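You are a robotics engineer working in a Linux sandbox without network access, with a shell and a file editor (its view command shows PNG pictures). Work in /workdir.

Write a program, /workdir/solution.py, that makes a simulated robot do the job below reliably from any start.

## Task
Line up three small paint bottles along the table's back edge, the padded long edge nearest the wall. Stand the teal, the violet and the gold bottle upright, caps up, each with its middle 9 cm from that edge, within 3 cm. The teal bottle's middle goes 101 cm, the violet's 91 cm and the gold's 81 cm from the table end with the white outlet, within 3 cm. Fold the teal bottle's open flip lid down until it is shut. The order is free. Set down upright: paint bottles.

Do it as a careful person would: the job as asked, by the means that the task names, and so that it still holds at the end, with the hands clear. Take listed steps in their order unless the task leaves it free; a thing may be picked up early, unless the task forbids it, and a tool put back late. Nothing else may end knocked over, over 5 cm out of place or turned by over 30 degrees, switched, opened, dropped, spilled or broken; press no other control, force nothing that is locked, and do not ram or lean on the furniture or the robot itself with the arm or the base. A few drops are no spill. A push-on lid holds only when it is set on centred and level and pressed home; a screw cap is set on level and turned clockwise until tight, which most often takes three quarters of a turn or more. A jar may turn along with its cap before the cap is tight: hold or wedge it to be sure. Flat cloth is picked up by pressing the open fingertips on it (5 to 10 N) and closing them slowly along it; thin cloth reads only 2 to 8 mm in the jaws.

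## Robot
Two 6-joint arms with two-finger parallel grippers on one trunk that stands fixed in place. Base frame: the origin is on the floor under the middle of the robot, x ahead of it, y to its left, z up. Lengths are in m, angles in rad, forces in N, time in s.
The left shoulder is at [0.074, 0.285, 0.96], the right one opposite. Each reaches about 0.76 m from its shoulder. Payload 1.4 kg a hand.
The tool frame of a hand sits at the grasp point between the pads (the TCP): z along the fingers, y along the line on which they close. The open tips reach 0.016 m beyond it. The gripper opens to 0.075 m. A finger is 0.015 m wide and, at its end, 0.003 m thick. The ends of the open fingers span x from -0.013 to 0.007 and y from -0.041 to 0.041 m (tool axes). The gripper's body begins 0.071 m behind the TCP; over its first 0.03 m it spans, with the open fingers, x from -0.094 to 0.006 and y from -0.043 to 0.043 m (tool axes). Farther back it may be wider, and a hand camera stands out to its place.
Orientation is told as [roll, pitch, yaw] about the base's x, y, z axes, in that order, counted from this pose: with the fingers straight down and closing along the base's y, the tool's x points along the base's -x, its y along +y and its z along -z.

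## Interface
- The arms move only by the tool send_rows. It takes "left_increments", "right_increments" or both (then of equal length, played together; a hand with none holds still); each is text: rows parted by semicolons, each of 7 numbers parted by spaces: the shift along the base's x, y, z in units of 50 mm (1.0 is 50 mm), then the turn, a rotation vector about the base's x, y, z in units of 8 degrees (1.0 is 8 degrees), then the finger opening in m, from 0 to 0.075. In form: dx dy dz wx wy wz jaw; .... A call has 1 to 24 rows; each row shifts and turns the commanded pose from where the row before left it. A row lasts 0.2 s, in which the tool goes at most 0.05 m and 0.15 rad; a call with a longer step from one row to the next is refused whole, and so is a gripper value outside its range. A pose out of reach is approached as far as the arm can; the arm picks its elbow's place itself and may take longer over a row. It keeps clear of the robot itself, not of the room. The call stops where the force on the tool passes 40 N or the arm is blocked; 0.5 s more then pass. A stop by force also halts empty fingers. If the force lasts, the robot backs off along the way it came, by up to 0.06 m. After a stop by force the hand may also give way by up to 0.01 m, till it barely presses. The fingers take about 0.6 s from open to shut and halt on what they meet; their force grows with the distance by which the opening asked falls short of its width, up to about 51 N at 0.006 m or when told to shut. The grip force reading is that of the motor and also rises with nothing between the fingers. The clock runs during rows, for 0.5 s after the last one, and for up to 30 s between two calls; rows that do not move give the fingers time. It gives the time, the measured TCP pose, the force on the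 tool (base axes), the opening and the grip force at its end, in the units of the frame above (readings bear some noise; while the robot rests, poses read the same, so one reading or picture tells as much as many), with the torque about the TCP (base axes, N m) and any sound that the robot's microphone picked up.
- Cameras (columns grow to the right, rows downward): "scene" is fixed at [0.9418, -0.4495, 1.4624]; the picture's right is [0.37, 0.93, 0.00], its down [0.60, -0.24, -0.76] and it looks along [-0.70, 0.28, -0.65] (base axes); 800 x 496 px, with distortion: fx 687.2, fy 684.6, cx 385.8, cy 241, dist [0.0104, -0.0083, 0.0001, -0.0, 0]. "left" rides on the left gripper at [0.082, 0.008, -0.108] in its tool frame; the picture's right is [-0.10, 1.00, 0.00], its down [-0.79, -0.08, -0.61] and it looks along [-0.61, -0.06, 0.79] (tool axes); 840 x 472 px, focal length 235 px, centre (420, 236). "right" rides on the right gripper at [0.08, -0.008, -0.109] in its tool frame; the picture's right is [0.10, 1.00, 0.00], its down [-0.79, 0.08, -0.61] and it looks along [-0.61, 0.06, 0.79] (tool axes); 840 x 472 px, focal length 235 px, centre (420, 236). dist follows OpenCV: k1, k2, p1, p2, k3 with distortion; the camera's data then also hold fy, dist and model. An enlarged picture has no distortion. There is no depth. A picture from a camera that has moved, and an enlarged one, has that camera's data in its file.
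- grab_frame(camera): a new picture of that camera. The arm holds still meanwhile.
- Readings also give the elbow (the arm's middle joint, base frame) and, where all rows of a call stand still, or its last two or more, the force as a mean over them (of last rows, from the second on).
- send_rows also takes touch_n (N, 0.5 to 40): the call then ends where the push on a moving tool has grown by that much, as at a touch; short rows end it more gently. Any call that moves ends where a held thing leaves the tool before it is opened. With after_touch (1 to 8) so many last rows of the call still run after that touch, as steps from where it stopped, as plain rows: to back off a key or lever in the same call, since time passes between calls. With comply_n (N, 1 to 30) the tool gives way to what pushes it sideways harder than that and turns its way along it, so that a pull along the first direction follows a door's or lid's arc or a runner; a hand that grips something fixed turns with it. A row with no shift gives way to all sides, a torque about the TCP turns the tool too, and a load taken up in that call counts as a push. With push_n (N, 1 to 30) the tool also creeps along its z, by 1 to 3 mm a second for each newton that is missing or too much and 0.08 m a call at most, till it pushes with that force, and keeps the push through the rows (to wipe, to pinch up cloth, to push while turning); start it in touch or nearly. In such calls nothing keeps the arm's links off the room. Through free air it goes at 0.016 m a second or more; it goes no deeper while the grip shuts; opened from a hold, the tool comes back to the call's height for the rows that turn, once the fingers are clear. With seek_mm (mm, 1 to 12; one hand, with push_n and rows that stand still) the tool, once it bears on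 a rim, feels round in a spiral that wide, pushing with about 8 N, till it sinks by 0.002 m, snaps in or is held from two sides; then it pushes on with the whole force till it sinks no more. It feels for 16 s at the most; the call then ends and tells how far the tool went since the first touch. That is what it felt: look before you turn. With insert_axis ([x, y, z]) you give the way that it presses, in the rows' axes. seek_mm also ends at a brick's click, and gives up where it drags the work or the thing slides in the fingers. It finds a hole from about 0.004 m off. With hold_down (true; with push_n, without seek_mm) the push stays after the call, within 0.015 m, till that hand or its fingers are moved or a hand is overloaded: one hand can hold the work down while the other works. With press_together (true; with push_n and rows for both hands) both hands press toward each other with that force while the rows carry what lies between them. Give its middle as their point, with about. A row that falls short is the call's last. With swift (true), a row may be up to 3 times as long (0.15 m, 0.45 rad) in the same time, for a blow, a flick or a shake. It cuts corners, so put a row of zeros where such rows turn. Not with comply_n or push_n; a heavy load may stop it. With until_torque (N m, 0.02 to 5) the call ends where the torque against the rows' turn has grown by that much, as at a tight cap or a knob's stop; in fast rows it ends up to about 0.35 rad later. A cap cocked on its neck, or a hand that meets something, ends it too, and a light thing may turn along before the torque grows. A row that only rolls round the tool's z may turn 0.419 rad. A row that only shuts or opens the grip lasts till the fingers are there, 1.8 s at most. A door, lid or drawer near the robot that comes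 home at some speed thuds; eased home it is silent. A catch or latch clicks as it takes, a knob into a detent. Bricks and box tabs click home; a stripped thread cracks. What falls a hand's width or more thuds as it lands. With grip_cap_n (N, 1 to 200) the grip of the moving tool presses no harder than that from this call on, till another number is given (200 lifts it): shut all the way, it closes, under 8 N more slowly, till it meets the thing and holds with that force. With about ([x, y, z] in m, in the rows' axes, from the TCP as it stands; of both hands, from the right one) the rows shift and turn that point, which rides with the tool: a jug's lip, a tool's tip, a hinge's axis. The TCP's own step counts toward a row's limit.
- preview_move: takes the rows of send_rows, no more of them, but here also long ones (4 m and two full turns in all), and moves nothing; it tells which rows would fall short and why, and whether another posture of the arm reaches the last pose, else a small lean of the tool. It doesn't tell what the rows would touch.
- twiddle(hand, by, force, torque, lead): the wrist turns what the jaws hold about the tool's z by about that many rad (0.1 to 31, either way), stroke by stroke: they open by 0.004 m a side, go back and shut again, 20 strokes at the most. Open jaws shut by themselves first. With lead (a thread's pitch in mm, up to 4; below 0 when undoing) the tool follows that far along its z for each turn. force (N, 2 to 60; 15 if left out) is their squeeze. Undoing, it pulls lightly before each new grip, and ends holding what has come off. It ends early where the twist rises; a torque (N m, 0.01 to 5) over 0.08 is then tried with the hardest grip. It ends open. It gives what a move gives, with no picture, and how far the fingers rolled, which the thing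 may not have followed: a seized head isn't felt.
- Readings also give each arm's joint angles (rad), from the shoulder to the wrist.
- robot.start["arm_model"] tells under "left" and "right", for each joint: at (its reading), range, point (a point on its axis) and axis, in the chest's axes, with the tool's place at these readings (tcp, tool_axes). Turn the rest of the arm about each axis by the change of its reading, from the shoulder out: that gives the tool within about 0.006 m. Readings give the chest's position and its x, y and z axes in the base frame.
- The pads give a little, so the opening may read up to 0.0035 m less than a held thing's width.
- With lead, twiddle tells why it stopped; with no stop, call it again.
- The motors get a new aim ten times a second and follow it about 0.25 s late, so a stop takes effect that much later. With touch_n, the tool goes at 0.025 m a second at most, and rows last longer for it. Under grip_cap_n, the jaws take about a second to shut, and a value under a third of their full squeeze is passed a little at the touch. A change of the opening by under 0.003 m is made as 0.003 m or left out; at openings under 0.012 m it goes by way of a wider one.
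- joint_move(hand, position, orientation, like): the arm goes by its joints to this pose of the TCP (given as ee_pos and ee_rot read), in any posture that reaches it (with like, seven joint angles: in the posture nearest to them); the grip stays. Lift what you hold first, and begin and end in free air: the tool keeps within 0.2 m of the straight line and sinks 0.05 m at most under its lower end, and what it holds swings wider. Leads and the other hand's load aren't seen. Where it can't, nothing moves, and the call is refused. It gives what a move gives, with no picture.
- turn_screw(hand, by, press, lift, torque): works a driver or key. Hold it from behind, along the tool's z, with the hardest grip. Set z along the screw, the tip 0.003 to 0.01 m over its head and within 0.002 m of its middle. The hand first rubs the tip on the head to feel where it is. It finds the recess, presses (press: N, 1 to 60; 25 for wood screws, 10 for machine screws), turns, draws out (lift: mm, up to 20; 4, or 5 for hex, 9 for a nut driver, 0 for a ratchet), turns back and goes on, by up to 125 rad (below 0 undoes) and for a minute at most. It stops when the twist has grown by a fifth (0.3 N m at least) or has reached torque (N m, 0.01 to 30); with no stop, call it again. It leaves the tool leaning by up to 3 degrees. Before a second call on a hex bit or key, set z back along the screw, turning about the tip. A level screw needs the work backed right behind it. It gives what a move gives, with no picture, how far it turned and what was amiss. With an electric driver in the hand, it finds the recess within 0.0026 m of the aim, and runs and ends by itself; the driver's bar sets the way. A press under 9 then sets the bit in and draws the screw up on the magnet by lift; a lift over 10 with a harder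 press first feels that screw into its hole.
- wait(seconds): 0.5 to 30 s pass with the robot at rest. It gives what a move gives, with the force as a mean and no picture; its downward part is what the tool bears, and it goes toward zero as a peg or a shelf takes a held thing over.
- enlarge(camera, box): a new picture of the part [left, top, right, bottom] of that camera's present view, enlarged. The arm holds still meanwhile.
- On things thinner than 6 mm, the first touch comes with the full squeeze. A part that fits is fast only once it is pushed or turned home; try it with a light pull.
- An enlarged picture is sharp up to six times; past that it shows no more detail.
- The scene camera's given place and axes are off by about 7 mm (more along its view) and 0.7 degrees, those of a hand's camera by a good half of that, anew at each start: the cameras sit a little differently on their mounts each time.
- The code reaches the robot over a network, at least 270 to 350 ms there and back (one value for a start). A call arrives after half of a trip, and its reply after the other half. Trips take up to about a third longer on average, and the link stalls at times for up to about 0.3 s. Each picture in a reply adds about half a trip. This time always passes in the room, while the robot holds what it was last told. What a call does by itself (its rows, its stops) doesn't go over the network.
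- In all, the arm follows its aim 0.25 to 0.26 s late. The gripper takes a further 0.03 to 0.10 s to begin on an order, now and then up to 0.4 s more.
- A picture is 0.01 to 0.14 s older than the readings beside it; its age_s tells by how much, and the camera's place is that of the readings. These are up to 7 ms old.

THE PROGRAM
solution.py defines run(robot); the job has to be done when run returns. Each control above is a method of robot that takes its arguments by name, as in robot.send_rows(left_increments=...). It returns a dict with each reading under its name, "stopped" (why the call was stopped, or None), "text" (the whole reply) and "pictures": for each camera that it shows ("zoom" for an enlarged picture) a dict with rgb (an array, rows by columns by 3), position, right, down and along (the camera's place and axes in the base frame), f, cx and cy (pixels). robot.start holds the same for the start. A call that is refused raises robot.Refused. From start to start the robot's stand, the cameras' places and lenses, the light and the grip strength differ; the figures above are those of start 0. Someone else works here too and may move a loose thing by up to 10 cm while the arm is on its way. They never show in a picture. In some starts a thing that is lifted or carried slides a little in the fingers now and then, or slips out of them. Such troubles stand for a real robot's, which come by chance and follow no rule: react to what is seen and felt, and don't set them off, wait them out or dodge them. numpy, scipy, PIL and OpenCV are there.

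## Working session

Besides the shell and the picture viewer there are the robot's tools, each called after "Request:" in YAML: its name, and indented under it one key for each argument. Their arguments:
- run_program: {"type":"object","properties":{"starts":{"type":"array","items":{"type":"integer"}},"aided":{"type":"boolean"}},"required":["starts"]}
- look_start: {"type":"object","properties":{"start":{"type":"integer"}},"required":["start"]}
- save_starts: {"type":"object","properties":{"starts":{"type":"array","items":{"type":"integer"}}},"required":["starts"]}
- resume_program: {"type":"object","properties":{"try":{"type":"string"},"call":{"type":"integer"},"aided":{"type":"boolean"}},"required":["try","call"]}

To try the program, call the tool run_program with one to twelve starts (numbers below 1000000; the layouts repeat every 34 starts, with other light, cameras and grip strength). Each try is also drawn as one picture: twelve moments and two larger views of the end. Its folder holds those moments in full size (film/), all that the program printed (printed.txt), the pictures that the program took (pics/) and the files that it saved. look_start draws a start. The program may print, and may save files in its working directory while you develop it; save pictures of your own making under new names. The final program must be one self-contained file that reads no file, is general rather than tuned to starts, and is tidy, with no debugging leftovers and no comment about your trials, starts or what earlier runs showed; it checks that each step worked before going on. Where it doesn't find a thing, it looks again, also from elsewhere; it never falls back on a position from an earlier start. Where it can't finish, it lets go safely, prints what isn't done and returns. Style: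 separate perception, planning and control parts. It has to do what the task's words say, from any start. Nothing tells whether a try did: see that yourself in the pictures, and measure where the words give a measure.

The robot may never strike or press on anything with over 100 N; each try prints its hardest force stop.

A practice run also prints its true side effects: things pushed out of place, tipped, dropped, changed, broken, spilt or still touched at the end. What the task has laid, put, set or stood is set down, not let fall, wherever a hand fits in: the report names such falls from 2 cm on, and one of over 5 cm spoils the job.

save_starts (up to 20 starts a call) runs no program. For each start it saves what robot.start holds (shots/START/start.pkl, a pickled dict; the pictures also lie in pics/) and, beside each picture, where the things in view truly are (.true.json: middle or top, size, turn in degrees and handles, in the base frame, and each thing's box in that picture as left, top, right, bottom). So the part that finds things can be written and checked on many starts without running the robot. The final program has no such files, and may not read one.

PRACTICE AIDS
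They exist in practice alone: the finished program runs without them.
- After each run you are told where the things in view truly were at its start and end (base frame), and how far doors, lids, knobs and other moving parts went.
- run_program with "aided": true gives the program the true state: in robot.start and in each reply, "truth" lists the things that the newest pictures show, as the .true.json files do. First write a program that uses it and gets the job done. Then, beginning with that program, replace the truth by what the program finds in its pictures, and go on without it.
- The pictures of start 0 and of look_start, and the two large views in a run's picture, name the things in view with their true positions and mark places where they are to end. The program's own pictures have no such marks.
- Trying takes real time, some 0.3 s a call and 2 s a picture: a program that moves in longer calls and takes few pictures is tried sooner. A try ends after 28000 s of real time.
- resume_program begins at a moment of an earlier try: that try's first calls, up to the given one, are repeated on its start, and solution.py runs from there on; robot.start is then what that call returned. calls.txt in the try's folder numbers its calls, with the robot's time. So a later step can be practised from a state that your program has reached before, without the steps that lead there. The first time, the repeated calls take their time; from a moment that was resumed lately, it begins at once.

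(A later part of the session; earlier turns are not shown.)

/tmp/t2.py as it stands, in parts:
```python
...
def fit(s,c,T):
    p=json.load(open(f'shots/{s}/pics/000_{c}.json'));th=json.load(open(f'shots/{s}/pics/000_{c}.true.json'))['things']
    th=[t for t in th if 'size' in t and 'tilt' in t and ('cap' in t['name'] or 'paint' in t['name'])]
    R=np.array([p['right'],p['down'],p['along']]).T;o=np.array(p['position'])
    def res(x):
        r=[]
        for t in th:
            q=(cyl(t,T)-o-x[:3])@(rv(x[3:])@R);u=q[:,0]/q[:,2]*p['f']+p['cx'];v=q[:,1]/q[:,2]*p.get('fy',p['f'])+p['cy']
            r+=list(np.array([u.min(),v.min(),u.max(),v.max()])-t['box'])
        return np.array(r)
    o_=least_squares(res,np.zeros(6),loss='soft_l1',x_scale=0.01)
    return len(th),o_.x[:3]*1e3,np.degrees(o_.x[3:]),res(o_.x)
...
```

```bash
cd /workdir; python3 -c "
import json
for t in json.load(open('shots/1/pics/000_left.true.json'))['things']: print(t['name'],t.get('box'))"; sed -i "s/if 'size' in t and/if 'box' in t and 'size' in t and/" /tmp/t2.py; python3 /tmp/t2.py
```

```text
teal paint bottle [256, 282, 281, 306]
padded table back None
teal bottle lid [250, 262, 268, 277]
violet paint bottle None
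gold paint bottle [434, 265, 458, 307]
teal bottle cap [251, 276, 272, 293]
berry bottle lid [569, 248, 594, 269]
berry bottle cap [562, 241, 589, 261]
gold bottle lid [434, 254, 450, 266]
violet bottle lid None
gold bottle cap [435, 262, 451, 273]
berry paint bottle [531, 205, 585, 257]
violet bottle cap None
copper jar cap [131, 342, 172, 365]
copper paint jar [142, 297, 210, 352]
clean stir stick [707, 186, 772, 239]
(10, array([  9.4, -27.5,   7.3]), array([ 1.3,  0.5, -0.4]), array([ -1.2,  -7.5,   9.2,   1.1,   0.8,  -8.8,   9.1,   1.1,  -0.4,  -8.8,   8.1,   1.2,  -1.8,   0.1,   0.3,   1. ,  -1.1,  -5. ,  -1.1,   1.1,  -0.8,   0.2,  -0.1,   1.8,  -2.8, -10.4,   1.8,
         0.1,  -0.1,   0. ,   1.2,   2.1,   0.5,  -0.4,   1.2,   0.3,  -4.2, -13.4,  -0.3,   0.1])) (8, array([14. , -0.3, 12.7]), array([ 2.7,  3.4, -2.1]), array([ -4.2,  -6.6,  18. ,  18.3,  -0.8,  -9.3,  -0.4,   0.3,   2.1,  -0.5,   2.3,   0.2,  -2.3,  -1.6,   0.1,   2.7,  -0.3,  -6.5,   0.3,  -0.1,  -1.9,   0.2,   5.8,   7.5,   0.1,  -0.3,   0.2,
         0.3, -12.1,  -0.8,   1.7,  12.5]))
(10, array([127.1, -42.2, -39.3]), array([ 2.3,  9.3, -1.8]), array([ -2.5,  -7.8,   8.3,   2.7,   1.5, -10.6,   9. ,   1.5,   0.4, -13. ,   8.7,  -0.1,  -2.8,   1. ,  -0.6,   7.7,  -7.3,  -9.1,  -0.9,   2.7,  -3. ,  -2.6,  -0.1,   5.9, -14.8, -15. ,   2.5,
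         7.6,  -0.6,  -0.6,   1. ,   7.6,  -0. ,  -5.4,  12.7,   0.1,  -6.5, -18.6,   3.6,   4.7])) (8, array([ 5.3,  0.9, 12.3]), array([ 2.7,  2.5, -2.3]), array([ -5.4,  -7.6,  22.4,  18.4,  -1.8, -10.5,   0.6,   0.5,   1.6,  -1.2,   7. ,   1.3,  -6.4,  -1.3,  -0.3,   5. ,  -1.2,  -7.4,   1. ,   1. ,  -4.6,  -0.2,   6.2,  10. ,  -0.7,  -2.1,  11.4,
         0.4, -14.5,  -2.3,  10.6,  12.8]))
0 scene 8 [162.4  81.8 -34.4] [-5.8  9.4  2.9] 4.78
0 left 6 [ 3.7 -8.9 12.7] [2.3 0.1 1.1] 7.6
0 right 8 [-105.7   30.7   67.8] [-1.4 -2.9 -8.6] 6.68
1 scene 10 [127.1 -42.2 -39.3] [ 2.3  9.3 -1.8] 7.08
1 left 8 [ 5.3  0.9 12.3] [ 2.7  2.5 -2.3] 7.81
1 right 7 [-20.6  34.4  45.8] [-3.   2.1 -9.4] 8.86
2 scene 10 [138.9 -11.2  63.9] [ 4.7  8.4 -2.5] 6.01
2 left 7 [ 1.9 -5.9 17.4] [ 5.4  2.1 -3. ] 7.14
2 right 7 [ 22.9 -11.2  36.3] [-0.1  8.5 -0.4] 10.07
3 scene 10 [ 94.   56.6 -24.9] [-4.1  6.1  2.4] 6.5
3 left 8 [-11.7  -7.7   1.1] [ 0.9 -1.   2. ] 6.67
3 right 9 [-7.3 -1.8 29.2] [ 1.   1.4 -2.1] 11.2
4 scene 10 [133.5 -54.1  16.6] [ 3.4  7.5 -1.7] 7.02
4 left 9 [-9.6  1.8 14.6] [ 0.1 -0.4 -0.9] 8.57
4 right 8 [-18.5  50.  104. ] [-7.7  6.5 -6.5] 10.35
5 scene 9 [ 83.   18.6 145. ] [-5.7  5.9  0. ] 4.62
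5 left 8 [  5.  -10.5  23.9] [ 6.6  2.2 -1.8] 10.41
5 right 6 [-53.7  -2.5 191.5] [-4.7  7.8 -9.5] 14.97
6 scene 10 [ 94.3 101.8  34.7] [-6.5  4.8  2.7] 6.3
6 left 9 [ -6.9 -16.8   6. ] [-3.7 -2.5  1.7] 7.6
6 right 6 [-19.1  17.1  40.4] [-3.4  3.   0.3] 5.73
7 scene 10 [ 27.9 -26.9 121. ] [5.2 3.6 0.7] 3.73
7 left 7 [-8.3  2.4 16.2] [-1.3 -1.3  1.6] 6.87
7 right 8 [-4.6 38.9 63.9] [-8.7  5.7  2.5] 12.14
8 scene 10 [-53.1 -15.6  44.6] [ 1.6 -5.4 -0.2] 5.08
8 left 9 [ 2.9 -1.3 12.8] [ 3.3  1.2 -0.1] 8.57
8 right 7 [-32.9  58.4  96.7] [-8.3  6.  -6.3] 9.94
9 scene 10 [-19.4 -13.8  23.3] [ 0.4 -2.4 -0.6] 5.01
9 left 8 [24.6  6.  28.3] [0.4 8.9 4.3] 7.19
9 right 8 [-21.4  16.6  28. ] [-2.5 -0.9 -4.6] 9.66
10 scene 9 [ 93.6 -20.9 -50.6] [ 1.1  6.9 -1.2] 6.63
10 left 8 [-16.1  -3.2   1.7] [-0.6 -2.6  0.7] 8.18
10 right 8 [-12.7   9.   23.2] [-2.6  1.2 -0.1] 6.86
11 scene 7 [139.3  42.4  21.3] [-4.9  6.8  3.2] 4.43
11 left 6 [ 6.7  2.2 32. ] [1.3 5.  3.4] 5.08
11 right 7 [-99.2  15.8 139.8] [-3.5  3.1 -7.2] 5.96
12 scene 10 [145.4 -25.9  66.8] [ 4.4  8.4 -2.1] 6.09
12 left 8 [-5.5  0.5 -3.9] [ 2.6 -2.4 -4.1] 7.11
12 right 9 [137.1   9.   83.3] [-1.8 21.5 -0. ] 8.88
13 scene 9 [-57.9 -25.3  39.6] [ 1.5 -4.9 -0.4] 4.77
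13 left 7 [-17.8  -7.8   9.5] [-1.1 -1.3  0.4] 4.56
13 right 7 [-13.5  15.1  31.4] [-0.3  3.1 -4.9] 4.54
14 scene 8 [123.6  29.8  89.4] [-6.   6.1  2.3] 4.1
14 left 8 [ -3.1 -11.5  11.7] [-0.3  2.7  3.8] 8.19
14 right 7 [-58.2  -8.6 199.3] [-7.7  7.  -5.6] 10.18
15 scene 10 [-115.4  -67.8   82.8] [ 5.2 -8.5 -1.3] 6.68
15 left 8 [0.6 3.4 9.4] [-4.   0.4 -6.6] 5.24
15 right 8 [ 0.8 14.9 40.5] [-4.3  3.2  0.7] 7.8
```

```bash
cd /workdir; cat > dev/lib0.py <<'E'
import numpy as np, pickle, time
from scipy.spatial.transform import Rotation as Rot
np.set_printoptions(precision=4,suppress=True,linewidth=200)
R0=np.diag([-1.,1,-1])
def rv(v): return Rot.from_rotvec(v).as_matrix()
def rpy(r): return Rot.from_euler('xyz',r).as_matrix()@R0
def lg(R): return Rot.from_matrix(R).as_rotvec()
def ori(yaw,pitch): return rv([0,0,np.radians(yaw)])@rv([0,np.radians(pitch),0])@R0
class B:
    def __init__(s,robot):
        s.r=robot; s.st=robot.start; s.truth={}; s.upd(robot.start); s.jaw={h:robot.start[h+'_grip_width'] for h in('left','right')}; s.n=0; s.log=[]
    def upd(s,r):
        s.st={**s.st,**r}
        tr=r.get('truth') or []
        if isinstance(tr,dict): tr=tr.get('things',[])
        for t in tr: s.truth[t['name']]=t
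        return r
    def pose(s,h): return np.array(s.st[h+'_ee_pos']),rpy(s.st[h+'_ee_rot'])
    def move(s,h,p,R=None,jaw=None,step=0.02,rot=0.1,hold=1,**kw):
        p0,Rc=s.pose(h); R=Rc if R is None else R
        if jaw is not None: s.jaw[h]=min(jaw,0.075)
        d=np.array(p)-p0; w=lg(R@Rc.T)
        n=int(max(1,np.ceil(np.linalg.norm(d)/step),np.ceil(np.linalg.norm(w)/rot)))
        rows=[np.r_[d/n/0.05,np.degrees(w)/n/8,min(s.jaw[h],0.075)]]*n+[np.r_[np.zeros(6),min(s.jaw[h],0.075)]]*hold
        for i in range(0,len(rows),24):
            r=s.upd(s.r.send_rows(**{h+'_increments':';'.join(' '.join('%.5f'%x for x in row) for row in rows[i:i+24])},**kw))
            if r['stopped']: break
        p1,R1=s.pose(h)
        print('t=%.1f'%r['clock'],h,'to',np.array(p),'err mm',((p1-p)*1e3).round(1),'deg',np.degrees(lg(R1@R.T)).round(1),'F',r[h+'_force'],'w',r[h+'_grip_width'],r[h+'_grasp_force'],'stop',r['stopped'],list(r['pictures']))
        return r
    def goto(s,h,p,R=None,**kw):
        s.move(h,p,R,**kw); return s.move(h,p,R,**kw)
    def pic(s,c,tag='',box=None):
        r=s.upd(s.r.enlarge(camera=c,box=box) if box else s.r.grab_frame(camera=c))
        s.log.append((tag,c,r)); pickle.dump(r,open('p%02d_%s_%s.pkl'%(s.n,c,tag),'wb')); s.n+=1
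        return r
    def show(s,*names):
        for n in names: print('   ',n,{k:v for k,v in s.truth.get(n,{}).items() if k in('centre','tilt','yaw','now','pivot','axis')})
E
cat > dev/e1.py <<'E'
def run(robot):
    b=B(robot)
    print(type(robot.start['truth']))
    top=b.truth['padded table back']['top']; ex=top[0]-0.075; ey=top[1]+0.91
    r=b.move('left',[0.28,0.3,1.08],ori(30,0)); print(r['text'])
    b.goto('left',[0.25,0.6,1.08],ori(60,0)); b.pic('left','end1')
    b.goto('left',[0.2,0.75,1.08],ori(90,0)); b.pic('left','end2')
    b.goto('left',[0.25,0.45,1.08],ori(0,0)); b.pic('left','end3')
    c=np.array(b.truth['teal paint bottle']['centre']); g=c+[-0.008,0,0]
    R=ori(2,-40)
    b.goto('right',g+[-0.05,0,0.16],ori(2,-20)); b.pic('right','hi')
    b.goto('right',g+[-0.03,0,0.08],R,jaw=0.07); b.pic('right','pre'); b.pic('right','prez',[300,100,560,300]); b.pic('scene','pre')
    b.goto('right',g+[-0.01,0,0.04],R); b.pic('right','pre2')
    r=b.move('right',g,R,step=0.01,touch_n=8); print(r['text']); b.pic('right','at'); b.pic('scene','at')
    r=b.move('right',b.pose('right')[0],None,jaw=0.0,hold=4); print(r['text']); b.pic('right','grip')
    b.move('right',g+[-0.03,0,0.06],R); b.pic('right','lift'); b.pic('right','liftz',[300,60,560,300])
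    b.show('teal paint bottle','teal bottle lid')
    G=np.array([ex+0.09,ey-1.01,0.762+0.056])
    b.move('right',G+[0.03,-0.02,0.04],ori(-35,-20))
    b.move('right',G+[0,0,0.04],ori(-65,10))
    b.goto('right',G+[0,0,0.03],ori(-70,50)); b.pic('right','up'); b.pic('scene','up')
    b.show('teal paint bottle','teal bottle lid')
    r=b.move('right',G-[0,0,0.02],ori(-70,50),step=0.005,touch_n=5); print(r['text']); b.pic('right','down'); b.pic('right','downz',[300,60,560,300]); b.pic('scene','down')
    b.show('teal paint bottle','teal bottle lid')
E
cat dev/lib0.py dev/e1.py > solution.py
```

```text
(no output)
```

Request:
run_program:
  starts: [1]
  aided: true

```text
start 1: the program ran to its end; ended at 47 s after 40 calls; force stops 0; side effects: bottle teal is still touched; picture: runs/004_start1/film.png
truly, at the start (base frame, m): teal paint bottle middle [0.547, -0.161, 0.779], turned 92.0 degrees; padded table back top [0.385, 0.0, 0.762], turned 90.0 degrees; teal bottle lid middle [0.482, -0.163, 0.765], turned to 87.5 degrees (shut 0.0, open 150.0); violet paint bottle middle [0.558, -0.057, 0.778], turned 94.0 degrees; gold paint bottle middle [0.555, 0.145, 0.778], turned 92.0 degrees; teal bottle cap middle [0.503, -0.162, 0.78], turned 92.0 degrees; berry bottle lid middle [0.45, 0.3, 0.863], turned to -0.0 degrees (shut 0.0, open 150.0); berry bottle cap middle [0.45, 0.3, 0.853], turned 90.0 degrees; gold bottle lid middle [0.501, 0.143, 0.778], turned to 0.0 degrees (shut 0.0, open 150.0); violet bottle lid middle [0.505, -0.061, 0.778], turned to 0.0 degrees (shut 0.0, open 150.0); gold bottle cap middle [0.511, 0.143, 0.778], turned 92.0 degrees; berry paint bottle middle [0.45, 0.3, 0.81], turned 90.0 degrees; violet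 bottle cap middle [0.515, -0.06, 0.778], turned 94.0 degrees; copper jar cap middle [0.55, -0.33, 0.856], turned 90.0 degrees; copper paint jar middle [0.55, -0.33, 0.811], turned 90.0 degrees; clean stir stick middle [0.393, 0.427, 0.839], turned 21.0 degrees
truly, at the end (base frame, m): teal paint bottle middle [0.405, -0.103, 0.811], turned 21.0 degrees; padded table back top [0.385, 0.0, 0.762], turned 90.0 degrees; teal bottle lid middle [0.404, -0.09, 0.876], turned to 85.7 degrees (shut 0.0, open 150.0); violet paint bottle middle [0.558, -0.057, 0.778], turned 94.0 degrees; gold paint bottle middle [0.555, 0.145, 0.778], turned 92.0 degrees; teal bottle cap middle [0.408, -0.103, 0.854], turned 21.0 degrees; violet bottle lid middle [0.505, -0.061, 0.778], turned to 0.0 degrees (shut 0.0, open 150.0); violet bottle cap middle [0.515, -0.06, 0.778], turned 94.0 degrees; clean stir stick middle [0.361, 0.454, 0.839], turned -99.0 degrees; clean stir stick middle [0.393, 0.427, 0.839], turned 21.0 degrees; berry bottle lid middle [0.45, 0.3, 0.863], turned to -0.0 degrees (shut 0.0, open 150.0); berry bottle cap middle [0.45, 0.3, 0.853], turned 90.0 degrees; violet stir stick middle [0.667, -0.075, 0.831], turned -19.0 degrees; clean stir stick middle [0.401, 0.469, 0.839], turned 138.0 degrees; copper paint jar middle [0.55, -0.33, 0.811], turned 90.0 degrees; gold bottle lid middle [0.501, 0.143, 0.778], turned to 0.0 degrees (shut 0.0, open 150.0)
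truly, parts that move: teal bottle lid turns from 0 (shut) to 150 (open) degrees: 87.5 at the start, 85.7 to 87.5 on the way, 85.7 at the end; berry bottle lid turns from 0 (shut) to 150 (open) degrees: -0 at the start, -0 to -0 on the way, -0 at the end; gold bottle lid turns from 0 (shut) to 150 (open) degrees: 0 at the start, 0 to 0 on the way, 0 at the end; violet bottle lid turns from 0 (shut) to 150 (open) degrees: 0 at the start, 0 to 0 on the way, 0 at the end
0, 0.0, 1.0]]
t=31.7 right to [ 0.509 -0.161  0.839] err mm [ 1.5 -2.6 -8.2] deg [-0.1  0.3  0.3] F [2.9, 0.4, -2.1] w 0.0315 55.9 stop None []
    teal paint bottle {'centre': [0.517, -0.166, 0.828], 'yaw': 88.0, 'tilt': 89}
    teal bottle lid {'centre': [0.452, -0.164, 0.815], 'axis': [-0.04, -1.0, 0.03], 'pivot': [0.466, -0.164, 0.816], 'now': 85.7}
t=35.2 right to [ 0.43  -0.12   0.858] err mm [ 0.2 -0.   5.4] deg [-0.4 -0.6 -0. ] F [-3.0, -2.0, -0.9] w 0.0315 56.0 stop None []
t=37.8 right to [ 0.4   -0.1    0.858] err mm [0.2 2.7 1. ] deg [-0.1 -0.5  0.4] F [1.4, 0.6, 0.9] w 0.0315 55.8 stop None []
t=40.4 right to [ 0.4   -0.1    0.848] err mm [-1.1  0.6 -1.6] deg [-0.5  0.4  0.2] F [-3.7, 0.5, 1.1] w 0.0315 55.8 stop None []
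t=41.6 right to [ 0.4   -0.1    0.848] err mm [ 0.5 -0.4 -0.7] deg [-0.1  0.  -0.1] F [-0.7, 0.6, 1.5] w 0.0315 55.7 stop None []
    teal paint bottle {'centre': [0.405, -0.102, 0.84], 'yaw': 22.0, 'tilt': 4}
    teal bottle lid {'centre': [0.404, -0.088, 0.905], 'axis': [-0.93, -0.37, 0.07], 'pivot': [0.404, -0.089, 0.892], 'now': 85.7}
t=45.1 right to [ 0.4   -0.1    0.798] err mm [ 0.3 -0.6 19.5] deg [ 0.8 -0.1 -0.4] F [-2.3, -0.2, 1.1] w 0.0315 56.3 stop stopped in row 9 (right hand): the force on the tool changed by as much as was asked; the commanded pose now lies on the row's line, as far along as the tool got []
clock: 45.1
left_ee_pos: [0.2756, 0.3497, 1.0378]
left_ee_rot: [-0.01, -0.024, 0.501]
left_force: [-0.2, -0.5, 0.5]
left_torque: [-0.01, -0.01, 0.0]
left_grip_width: 0.0751
left_grasp_force: 0.0
left_joint angles: [-0.274, -0.031, 0.0, 1.621, 1.525, 1.566, 0.225]
left_elbow: [0.071, 0.3027, 1.2242]
right_ee_pos: [0.4003, -0.1006, 0.8175]
right_ee_rot: [0.009, 0.885, -1.222]
right_force: [-2.3, -0.2, 1.1]
right_torque: [0.01, 0.0, 0.0]
right_grip_width: 0.0315
right_grasp_force: 56.3
right_joint angles: [0.131, 0.887, 0.0, 1.646, 0.857, 0.71, 1.243]
right_elbow: [0.2829, -0.271, 1.127]
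right joints allow a turn about the tool's z of: [0.698, -3.491]
chest position: [0.0, 0.0, 0.96]
chest axes: [[1.0, 0.0, 0.0], [0.0, 1.0, 0.0], [0.0, 0.0, 1.0]]
stopped in row 9 (right hand): the force on the tool changed by as much as was asked; the commanded pose now lies on the row's line, as far along as the tool got
    teal paint bottle {'centre': [0.405, -0.103, 0.811], 'yaw': 21.0, 'tilt': 4}
    teal bottle lid {'centre': [0.404, -0.09, 0.876], 'axis': [-0.93, -0.36, 0.06], 'pivot': [0.404, -0.091, 0.862], 'now': 85.7}
```

```bash
cd /workdir; ls runs/004_start1 runs/004_start1/pics; grep -E "^t=|teal|class" runs/004_start1/printed.txt | cut -c1-260; head -30 runs/004_start1/calls.txt | cut -c1-150
```

```text
runs/004_start1:
calls.txt
film
film.png
p00_left_end1.pkl
p01_left_end2.pkl
p02_left_end3.pkl
p03_right_hi.pkl
p04_right_pre.pkl
p05_right_prez.pkl
p06_scene_pre.pkl
p07_right_pre2.pkl
p08_right_at.pkl
p09_scene_at.pkl
p10_right_grip.pkl
p11_right_lift.pkl
p12_right_liftz.pkl
p13_right_up.pkl
p14_scene_up.pkl
p15_right_down.pkl
p16_right_downz.pkl
p17_scene_down.pkl
pics
printed.txt
solution.py

runs/004_start1/pics:
000_left.json
000_left.png
000_right.json
000_right.png
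000_scene.json
000_scene.png
004_left.json
004_left.png
009_left.json
009_left.png
013_left.json
013_left.png
017_right.json
017_right.png
020_right.json
020_right.png
021_zoom.json
021_zoom.png
022_scene.json
022_scene.png
025_right.json
025_right.png
028_right.json
028_right.png
029_scene.json
029_scene.png
031_right.json
031_right.png
033_right.json
033_right.png
034_zoom.json
034_zoom.png
041_right.json
041_right.png
042_scene.json
042_scene.png
044_right.json
044_right.png
045_zoom.json
045_zoom.png
046_scene.json
046_scene.png
<class 'list'>
t=2.5 left to [0.28 0.3  1.08] err mm [ 12.1 -58.3 -47.9] deg [  0.2  -0.  -10. ] F [-1.7, -1.2, -3.9] w 0.0751 0.1 stop None []
t=3.7 left to [0.25 0.6  1.08] err mm [  41.4 -339.1  -44.9] deg [  0.4  -0.7 -37.7] F [2.0, -1.0, -0.6] w 0.0751 0.1 stop None []
t=4.9 left to [0.25 0.6  1.08] err mm [  39.3 -311.7  -43.6] deg [  0.5  -0.9 -34.6] F [2.5, -0.7, 2.5] w 0.0751 0.1 stop None []
t=7.6 left to [0.2  0.75 1.08] err mm [  83.7 -433.4  -43. ] deg [  0.8  -0.8 -60.7] F [3.3, -0.4, 1.4] w 0.0751 0.0 stop None []
t=8.8 left to [0.2  0.75 1.08] err mm [  78.9 -412.6  -42.3] deg [  0.9  -1.1 -58.1] F [0.9, -0.1, 1.7] w 0.0751 0.0 stop None []
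t=10.3 left to [0.25 0.45 1.08] err mm [  26.6 -104.9  -42.4] deg [-0.  -1.4 29.9] F [-0.1, -1.4, -0.3] w 0.0751 0.2 stop None []
t=11.3 left to [0.25 0.45 1.08] err mm [  25.2 -100.1  -42.4] deg [-0.3 -1.4 28.9] F [1.2, -0.3, -1.8] w 0.0751 0.1 stop None []
t=14.2 right to [ 0.489 -0.161  0.939] err mm [-1.5  1.5  2.4] deg [ 0.2  0.2 -0.1] F [3.2, 0.2, 1.6] w 0.0751 0.1 stop None []
t=15.4 right to [ 0.489 -0.161  0.939] err mm [2.  0.8 2.4] deg [ 0.3 -0.5  0.3] F [1.4, 0.6, 1.7] w 0.0751 0.0 stop None []
t=17.9 right to [ 0.509 -0.161  0.859] err mm [-0.4 -4.2 -6.3] deg [-0.4  0.7 -0.4] F [2.6, 0.6, 0.3] w 0.07 0.1 stop None []
t=19.1 right to [ 0.509 -0.161  0.859] err mm [-1.1 -0.4 -4.7] deg [-0.2  0.3  0.1] F [3.0, 1.8, -1.8] w 0.07 0.1 stop None []
t=22.2 right to [ 0.529 -0.161  0.819] err mm [-3.8  0.9  6.6] deg [ 0.1 -0.3 -0.3] F [-4.1, -0.2, 0.5] w 0.07 0.0 stop None []
t=23.4 right to [ 0.529 -0.161  0.819] err mm [2.1 1.1 1.1] deg [ 0.1 -0.2  0.1] F [-3.3, -0.3, 1.4] w 0.07 0.1 stop None []
t=26.5 right to [ 0.539 -0.161  0.779] err mm [-0.2 -0.1  2. ] deg [ 0.  -0.2  0. ] F [-4.1, -1.4, 2.0] w 0.07 0.2 stop None []
t=29.4 right to [ 0.5388 -0.1611  0.781 ] err mm [ 1.2  0.3 -0.6] deg [0. 0. 0.] F [-4.0, -1.2, 1.1] w 0.0315 55.8 stop None []
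t=31.7 right to [ 0.509 -0.161  0.839] err mm [ 1.5 -2.6 -8.2] deg [-0.1  0.3  0.3] F [2.9, 0.4, -2.1] w 0.0315 55.9 stop None []
    teal paint bottle {'centre': [0.517, -0.166, 0.828], 'yaw': 88.0, 'tilt': 89}
    teal bottle lid {'centre': [0.452, -0.164, 0.815], 'axis': [-0.04, -1.0, 0.03], 'pivot': [0.466, -0.164, 0.816], 'now': 85.7}
t=35.2 right to [ 0.43  -0.12   0.858] err mm [ 0.2 -0.   5.4] deg [-0.4 -0.6 -0. ] F [-3.0, -2.0, -0.9] w 0.0315 56.0 stop None []
t=37.8 right to [ 0.4   -0.1    0.858] err mm [0.2 2.7 1. ] deg [-0.1 -0.5  0.4] F [1.4, 0.6, 0.9] w 0.0315 55.8 stop None []
t=40.4 right to [ 0.4   -0.1    0.848] err mm [-1.1  0.6 -1.6] deg [-0.5  0.4  0.2] F [-3.7, 0.5, 1.1] w 0.0315 55.8 stop None []
t=41.6 right to [ 0.4   -0.1    0.848] err mm [ 0.5 -0.4 -0.7] deg [-0.1  0.  -0.1] F [-0.7, 0.6, 1.5] w 0.0315 55.7 stop None []
    teal paint bottle {'centre': [0.405, -0.102, 0.84], 'yaw': 22.0, 'tilt': 4}
    teal bottle lid {'centre': [0.404, -0.088, 0.905], 'axis': [-0.93, -0.37, 0.07], 'pivot': [0.404, -0.089, 0.892], 'now': 85.7}
t=45.1 right to [ 0.4   -0.1    0.798] err mm [ 0.3 -0.6 19.5] deg [ 0.8 -0.1 -0.4] F [-2.3, -0.2, 1.1] w 0.0315 56.3 stop stopped in row 9 (right hand): the force on the tool changed by as much as was asked; the commanded pose now lies on the row's line, as f
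    teal paint bottle {'centre': [0.405, -0.103, 0.811], 'yaw': 21.0, 'tilt': 4}
    teal bottle lid {'centre': [0.404, -0.09, 0.876], 'axis': [-0.93, -0.36, 0.06], 'pivot': [0.404, -0.091, 0.862], 'now': 85.7}
1 2.5 s send_rows
2 3.7 s send_rows
3 4.9 s send_rows
4 5.2 s grab_frame
5 6.6 s send_rows
6 7.6 s send_rows
7 8.8 s send_rows
8 9.1 s grab_frame
9 10.3 s send_rows
10 11.3 s send_rows
11 11.6 s grab_frame
12 14.2 s send_rows
13 15.4 s send_rows
14 15.8 s grab_frame
15 17.9 s send_rows
16 19.1 s send_rows
17 19.5 s grab_frame
18 19.9 s enlarge
19 20.4 s grab_frame
20 22.2 s send_rows
21 23.4 s send_rows
22 23.7 s grab_frame
23 26.5 s send_rows
24 26.8 s grab_frame
25 27.2 s grab_frame
26 29.4 s send_rows
27 29.7 s grab_frame
28 31.7 s send_rows
29 32.0 s grab_frame
30 32.4 s enlarge
```

View /workdir/runs/004_start1/film.png

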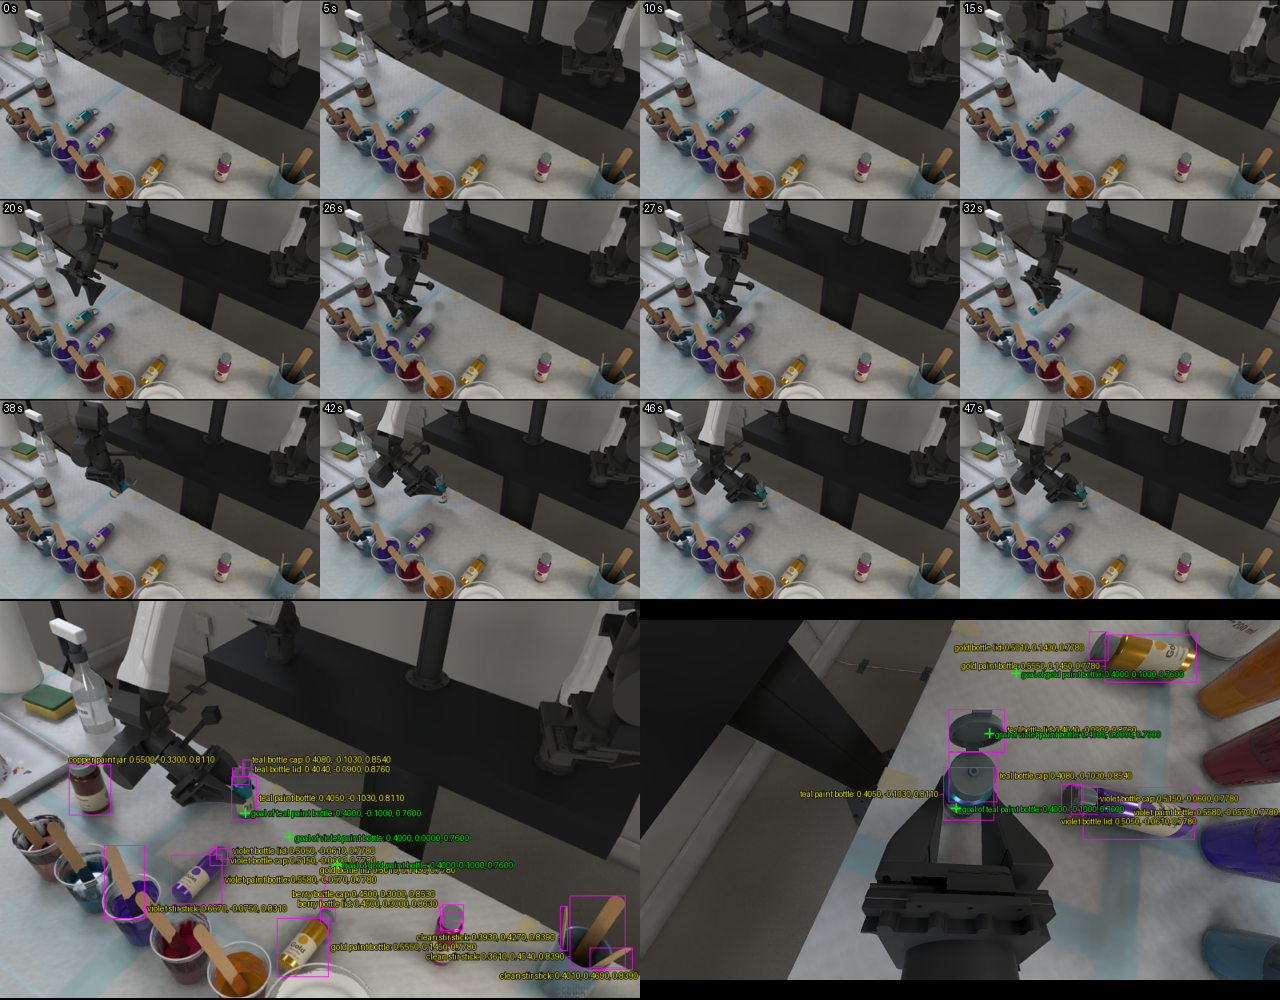

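```bash
cd /workdir; cat > dev/sheet.py <<'E'
import sys,pickle,cv2,numpy as np,glob
def load(f):
    if f.endswith('.png'): return cv2.imread(f)
    r=pickle.load(open(f,'rb')); p=list(r['pictures'].values())[0]; return np.ascontiguousarray(p['rgb'][:,:,::-1])
def sheet(ims,out,cols=2,w=840,h=None,labels=None):
    h=h or int(w*472/840); T=[]
    for i,im in enumerate(ims):
        k=min(w/im.shape[1],h/im.shape[0]); m=cv2.resize(im,None,fx=k,fy=k,interpolation=cv2.INTER_AREA if k<1 else cv2.INTER_CUBIC)
        t=np.zeros((h,w,3),np.uint8); t[:m.shape[0],:m.shape[1]]=m[:h,:w]
        if labels: cv2.putText(t,labels[i],(4,16),0,0.5,(0,255,255),1)
        T.append(t)
    while len(T)%cols: T.append(np.zeros((h,w,3),np.uint8))
    cv2.imwrite(out,np.vstack([np.hstack(T[i:i+cols]) for i in range(0,len(T),cols)]))
if __name__=='__main__':
    out,cols,w=sys.argv[1],int(sys.argv[2]),int(sys.argv[3]); fs=sys.argv[4:]
    sheet([load(f) for f in fs],out,cols,w,labels=[f.split('/')[-1] for f in fs])
E
cd runs/004_start1; python3 ../../dev/sheet.py ../../my/a.png 2 840 p01* p03* p04* p05* p08* p11* p12* p16*; cat pics/021_zoom.json; python3 -c "
import cv2;print(cv2.imread('pics/021_zoom.png').shape)"
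```

```text
{"position": [0.3767, -0.1733, 0.888], "right": [-0.1107, 0.9916, -0.0668], "down": [0.2121, 0.0892, 0.9732], "along": [0.971, 0.0936, -0.2203], "f": 554.9, "cx": 396.4, "cy": 321.0, "age_s": 0.037}(472, 840, 3)
```

View /workdir/my/a.png

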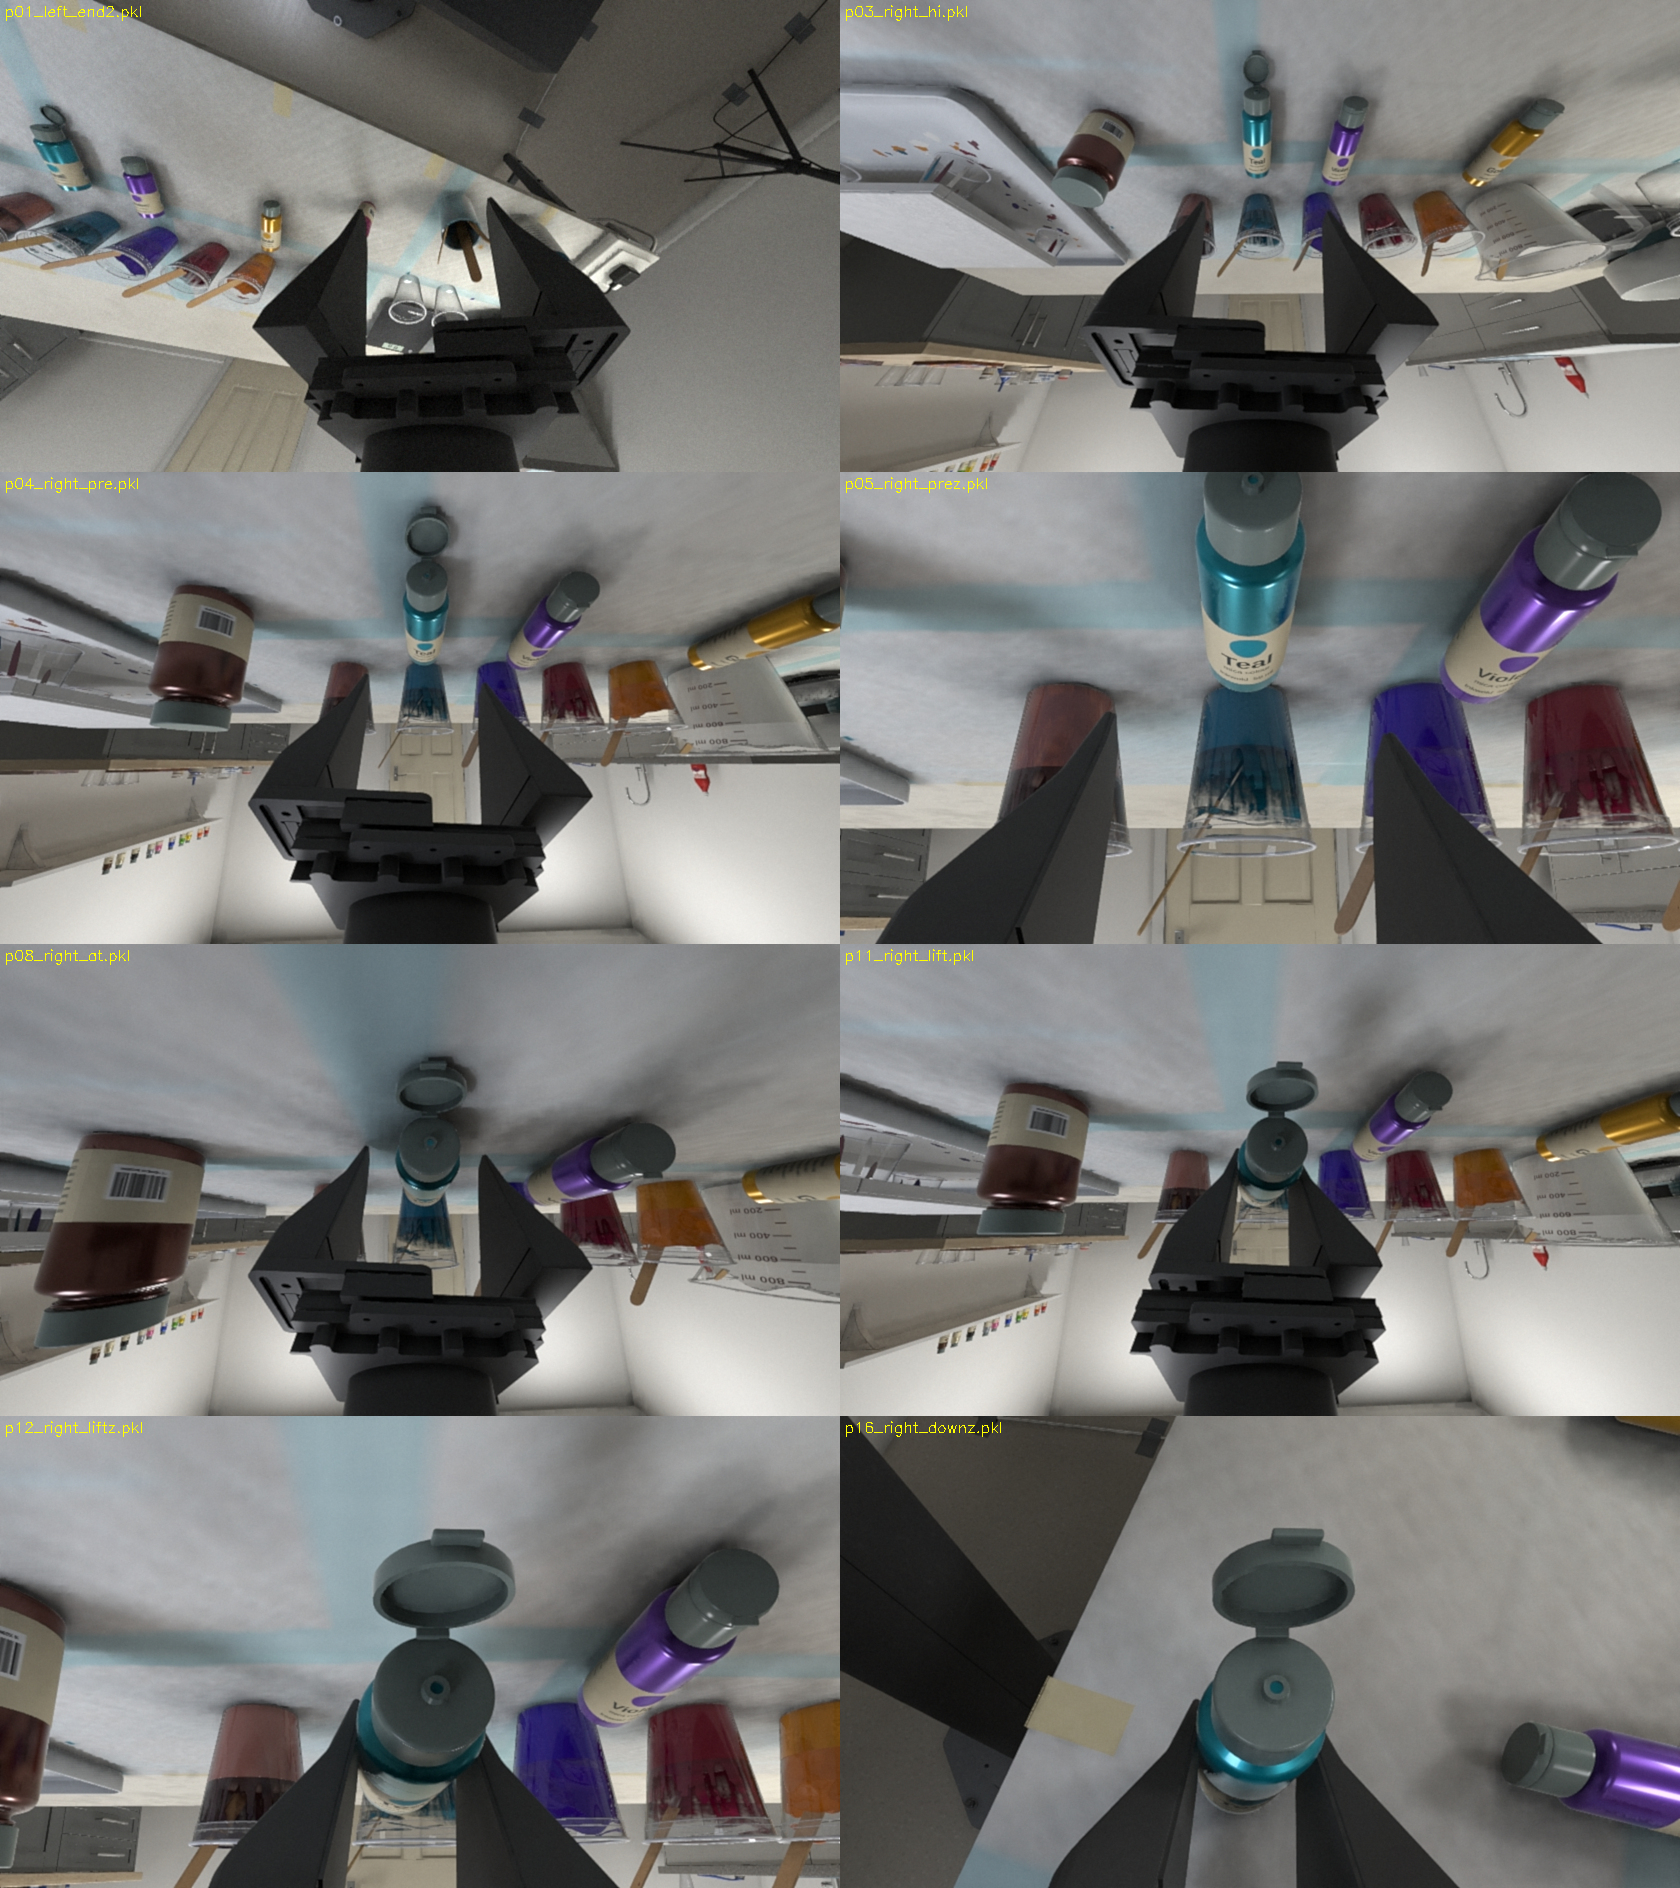

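```bash
cd /workdir; tail -8 runs/004_start1/calls.txt; cat > dev/e2.py <<'E'
def run(robot):
    b=B(robot); b.jaw['right']=0.0
    b.pic('scene','s')
    l=b.truth['teal bottle lid']; piv=np.array(l['pivot']); ax=np.array(l['axis']); ax[2]=0; ax/=np.linalg.norm(ax)
    u=np.cross([0,0,1],ax); print(piv,u)
    yaw=np.degrees(np.arctan2(u[1],u[0])); R=ori(yaw,-45); tip=np.array([0.003,0,0.016]); Z=np.array([0,0,1.])
    b.move('left',[0.3,0.12,1.0],ori(-30,-20),jaw=0.0)
    def at(d,h): return piv+u*d+Z*h-R@tip
    b.goto('left',at(-0.05,0.06),R); b.pic('left','a'); b.pic('right','a')
    b.goto('left',at(-0.02,0.018),R); b.pic('left','b'); b.pic('right','b',[300,40,560,260]); b.pic('scene','b',[200,180,440,330]); b.show('teal bottle lid','teal paint bottle')
    for d,h in((-0.005,0.018),(0.005,0.018),(0.018,0.016)):
        r=b.goto('left',at(d,h),R,step=0.005); b.pic('right','c',[300,40,560,260]); b.show('teal bottle lid','teal paint bottle')
    b.pic('left','c',[300,100,560,320])
    for k in range(5):
        p,_=b.pose('left')
        r=b.move('left',p-Z*0.02,None,step=0.002,touch_n=4+3*k); print(r['text'].split('chest axes')[1],[k for k in r if 'sound' in k]); b.pic('left','d',[300,100,560,320]); b.show('teal bottle lid','teal paint bottle')
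        if b.truth['teal bottle lid']['now']<1: break
    print(r['text']); print(list(r))
    b.move('left',at(0.0,0.03),R); b.goto('left',at(-0.03,0.03),R); b.pic('left','e',[300,100,560,320]); b.pic('right','e',[300,40,560,260]); b.show('teal bottle lid','teal paint bottle')
E
cat dev/lib0.py dev/e2.py > solution.py
```

```text
33 40.4 s send_rows
34 41.6 s send_rows
35 41.9 s grab_frame
36 42.4 s grab_frame
37 45.1 s send_rows
38 45.4 s grab_frame
39 45.9 s enlarge
40 46.4 s grab_frame
```

Request:
resume_program:
  try: "runs/004_start1"
  call: 38
  aided: true

```text
start 1: the program ran to its end; ended at 91 s after 36 calls; force stops 0; side effects: bottle teal is still touched; picture: runs/005_start1/film.png
truly, at the start (base frame, m): teal paint bottle middle [0.547, -0.161, 0.779], turned 92.0 degrees; padded table back top [0.385, 0.0, 0.762], turned 90.0 degrees; teal bottle lid middle [0.482, -0.163, 0.765], turned to 87.5 degrees (shut 0.0, open 150.0); violet paint bottle middle [0.558, -0.057, 0.778], turned 94.0 degrees; gold paint bottle middle [0.555, 0.145, 0.778], turned 92.0 degrees; teal bottle cap middle [0.503, -0.162, 0.78], turned 92.0 degrees; berry bottle lid middle [0.45, 0.3, 0.863], turned to -0.0 degrees (shut 0.0, open 150.0); berry bottle cap middle [0.45, 0.3, 0.853], turned 90.0 degrees; gold bottle lid middle [0.501, 0.143, 0.778], turned to 0.0 degrees (shut 0.0, open 150.0); violet bottle lid middle [0.505, -0.061, 0.778], turned to 0.0 degrees (shut 0.0, open 150.0); gold bottle cap middle [0.511, 0.143, 0.778], turned 92.0 degrees; berry paint bottle middle [0.45, 0.3, 0.81], turned 90.0 degrees; violet bottle cap middle [0.515, -0.06, 0.778], turned 94.0 degrees; copper jar cap middle [0.55, -0.33, 0.856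], turned 90.0 degrees; copper paint jar middle [0.55, -0.33, 0.811], turned 90.0 degrees; clean stir stick middle [0.393, 0.427, 0.839], turned 21.0 degrees
truly, at the end (base frame, m): teal paint bottle middle [0.402, -0.103, 0.811], turned 24.0 degrees; padded table back top [0.385, 0.0, 0.762], turned 90.0 degrees; teal bottle lid middle [0.406, -0.106, 0.867], turned to 10.2 degrees (shut 0.0, open 150.0); violet paint bottle middle [0.558, -0.057, 0.778], turned 94.0 degrees; gold paint bottle middle [0.555, 0.145, 0.778], turned 92.0 degrees; teal bottle cap middle [0.405, -0.106, 0.854], turned 24.0 degrees; violet bottle lid middle [0.505, -0.061, 0.778], turned to 0.0 degrees (shut 0.0, open 150.0); violet bottle cap middle [0.515, -0.06, 0.778], turned 94.0 degrees; gold bottle lid middle [0.501, 0.143, 0.778], turned to 0.0 degrees (shut 0.0, open 150.0); gold bottle cap middle [0.511, 0.143, 0.778], turned 92.0 degrees; violet stir stick middle [0.667, -0.075, 0.831], turned -19.0 degrees; copper paint jar middle [0.55, -0.33, 0.811], turned 90.0 degrees; copper jar cap middle [0.55, -0.33, 0.856], turned 90.0 degrees; violet paint cup middle [0.674, -0.056, 0.806], turned 90.0 degrees; teal paint cup middle [0.679, -0.154, 0.806], turned 90.0 degrees; teal stir stick middle [0.678, -0.173, 0.83], turned -2.0 degrees
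truly, parts that move: teal bottle lid turns from 0 (shut) to 150 (open) degrees: 87.5 at the start, 7.9 to 87.5 on the way, 10.2 at the end; berry bottle lid turns from 0 (shut) to 150 (open) degrees: -0 at the start, -0 to -0 on the way, -0 at the end; gold bottle lid turns from 0 (shut) to 150 (open) degrees: 0 at the start, 0 to 0 on the way, 0 at the end; violet bottle lid turns from 0 (shut) to 150 (open) degrees: 0 at the start, 0 to 0 on the way, 0 at the end
 -0.6  0.1] F [-1.5, 2.2, 6.9] w 0.0 42.9 stop None []
: [[1.0, 0.0, 0.0001], [0.0, 1.0, -0.0001], [-0.0001, 0.0001, 1.0]] []
    teal bottle lid {'centre': [0.408, -0.104, 0.866], 'axis': [-0.93, -0.36, 0.06], 'pivot': [0.403, -0.091, 0.862], 'now': 8.1}
    teal paint bottle {'centre': [0.405, -0.104, 0.811], 'yaw': 21.0, 'tilt': 4}
t=85.4 left to [ 0.417  -0.1055  0.8327] err mm [ 6.7 -2.5 -4.7] deg [-0.7 -0.7  0.5] F [2.2, -1.8, 2.7] w 0.0 43.0 stop None []
: [[1.0, 0.0, 0.0], [0.0, 1.0, 0.0], [0.0, 0.0, 1.0]] []
    teal bottle lid {'centre': [0.411, -0.112, 0.866], 'axis': [-0.92, -0.38, 0.05], 'pivot': [0.406, -0.099, 0.863], 'now': 7.9}
    teal paint bottle {'centre': [0.406, -0.108, 0.811], 'yaw': 22.0, 'tilt': 6}
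clock: 85.4
left_ee_pos: [0.4237, -0.108, 0.828]
left_ee_rot: [0.051, -0.845, -1.222]
left_force: [2.2, -1.8, 2.7]
left_torque: [-0.06, 0.13, -0.01]
left_grip_width: 0.0
left_grasp_force: 43.0
left_joint angles: [0.782, 0.707, 0.0, 1.686, -0.061, 1.295, -0.298]
left_elbow: [0.196, 0.165, 1.1609]
right_ee_pos: [0.4012, -0.1046, 0.8176]
right_ee_rot: [-0.004, 0.887, -1.241]
right_force: [-0.3, -2.0, 0.5]
right_torque: [0.01, -0.04, -0.09]
right_grip_width: 0.0313
right_grasp_force: 55.4
right_joint angles: [0.12, 0.887, 0.0, 1.646, 0.866, 0.712, 1.241]
right_elbow: [0.2831, -0.2728, 1.1271]
left joints allow a turn about the tool's z of: [1.745, -2.443]
chest position: [0.0, 0.0, 0.96]
chest axes: [[1.0, 0.0, 0.0], [0.0, 1.0, 0.0], [0.0, 0.0, 1.0]]
['stopped', 'text', 'clock', 'left_ee_pos', 'left_ee_rot', 'left_force', 'left_torque', 'left_grip_width', 'left_grasp_force', 'left_joint angles', 'left_elbow', 'right_ee_pos', 'right_ee_rot', 'right_force', 'right_torque', 'right_grip_width', 'right_grasp_force', 'right_joint angles', 'right_elbow', "left joints allow a turn about the tool's z of", 'chest position', 'chest axes', 'truth', 'pictures']
t=87.8 left to [ 0.4007 -0.0824  0.9054] err mm [-14.1   9.4 -27.4] deg [ 3.1  3.3 -0.3] F [1.9, -0.9, -1.9] w 0.0 43.0 stop None []
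t=89.2 left to [ 0.3899 -0.0545  0.9054] err mm [-1.1 -2.   3.4] deg [ 0.  -0.4 -0.3] F [2.9, -3.5, -0.2] w 0.0 42.9 stop None []
t=90.4 left to [ 0.3899 -0.0545  0.9054] err mm [-0.5 -1.   2.8] deg [-0.2 -0.1 -0.3] F [1.4, -2.2, 0.6] w 0.0 42.9 stop None []
    teal bottle lid {'centre': [0.406, -0.106, 0.867], 'axis': [-0.91, -0.4, 0.05], 'pivot': [0.401, -0.094, 0.863], 'now': 10.2}
    teal paint bottle {'centre': [0.402, -0.103, 0.811], 'yaw': 24.0, 'tilt': 6}
```

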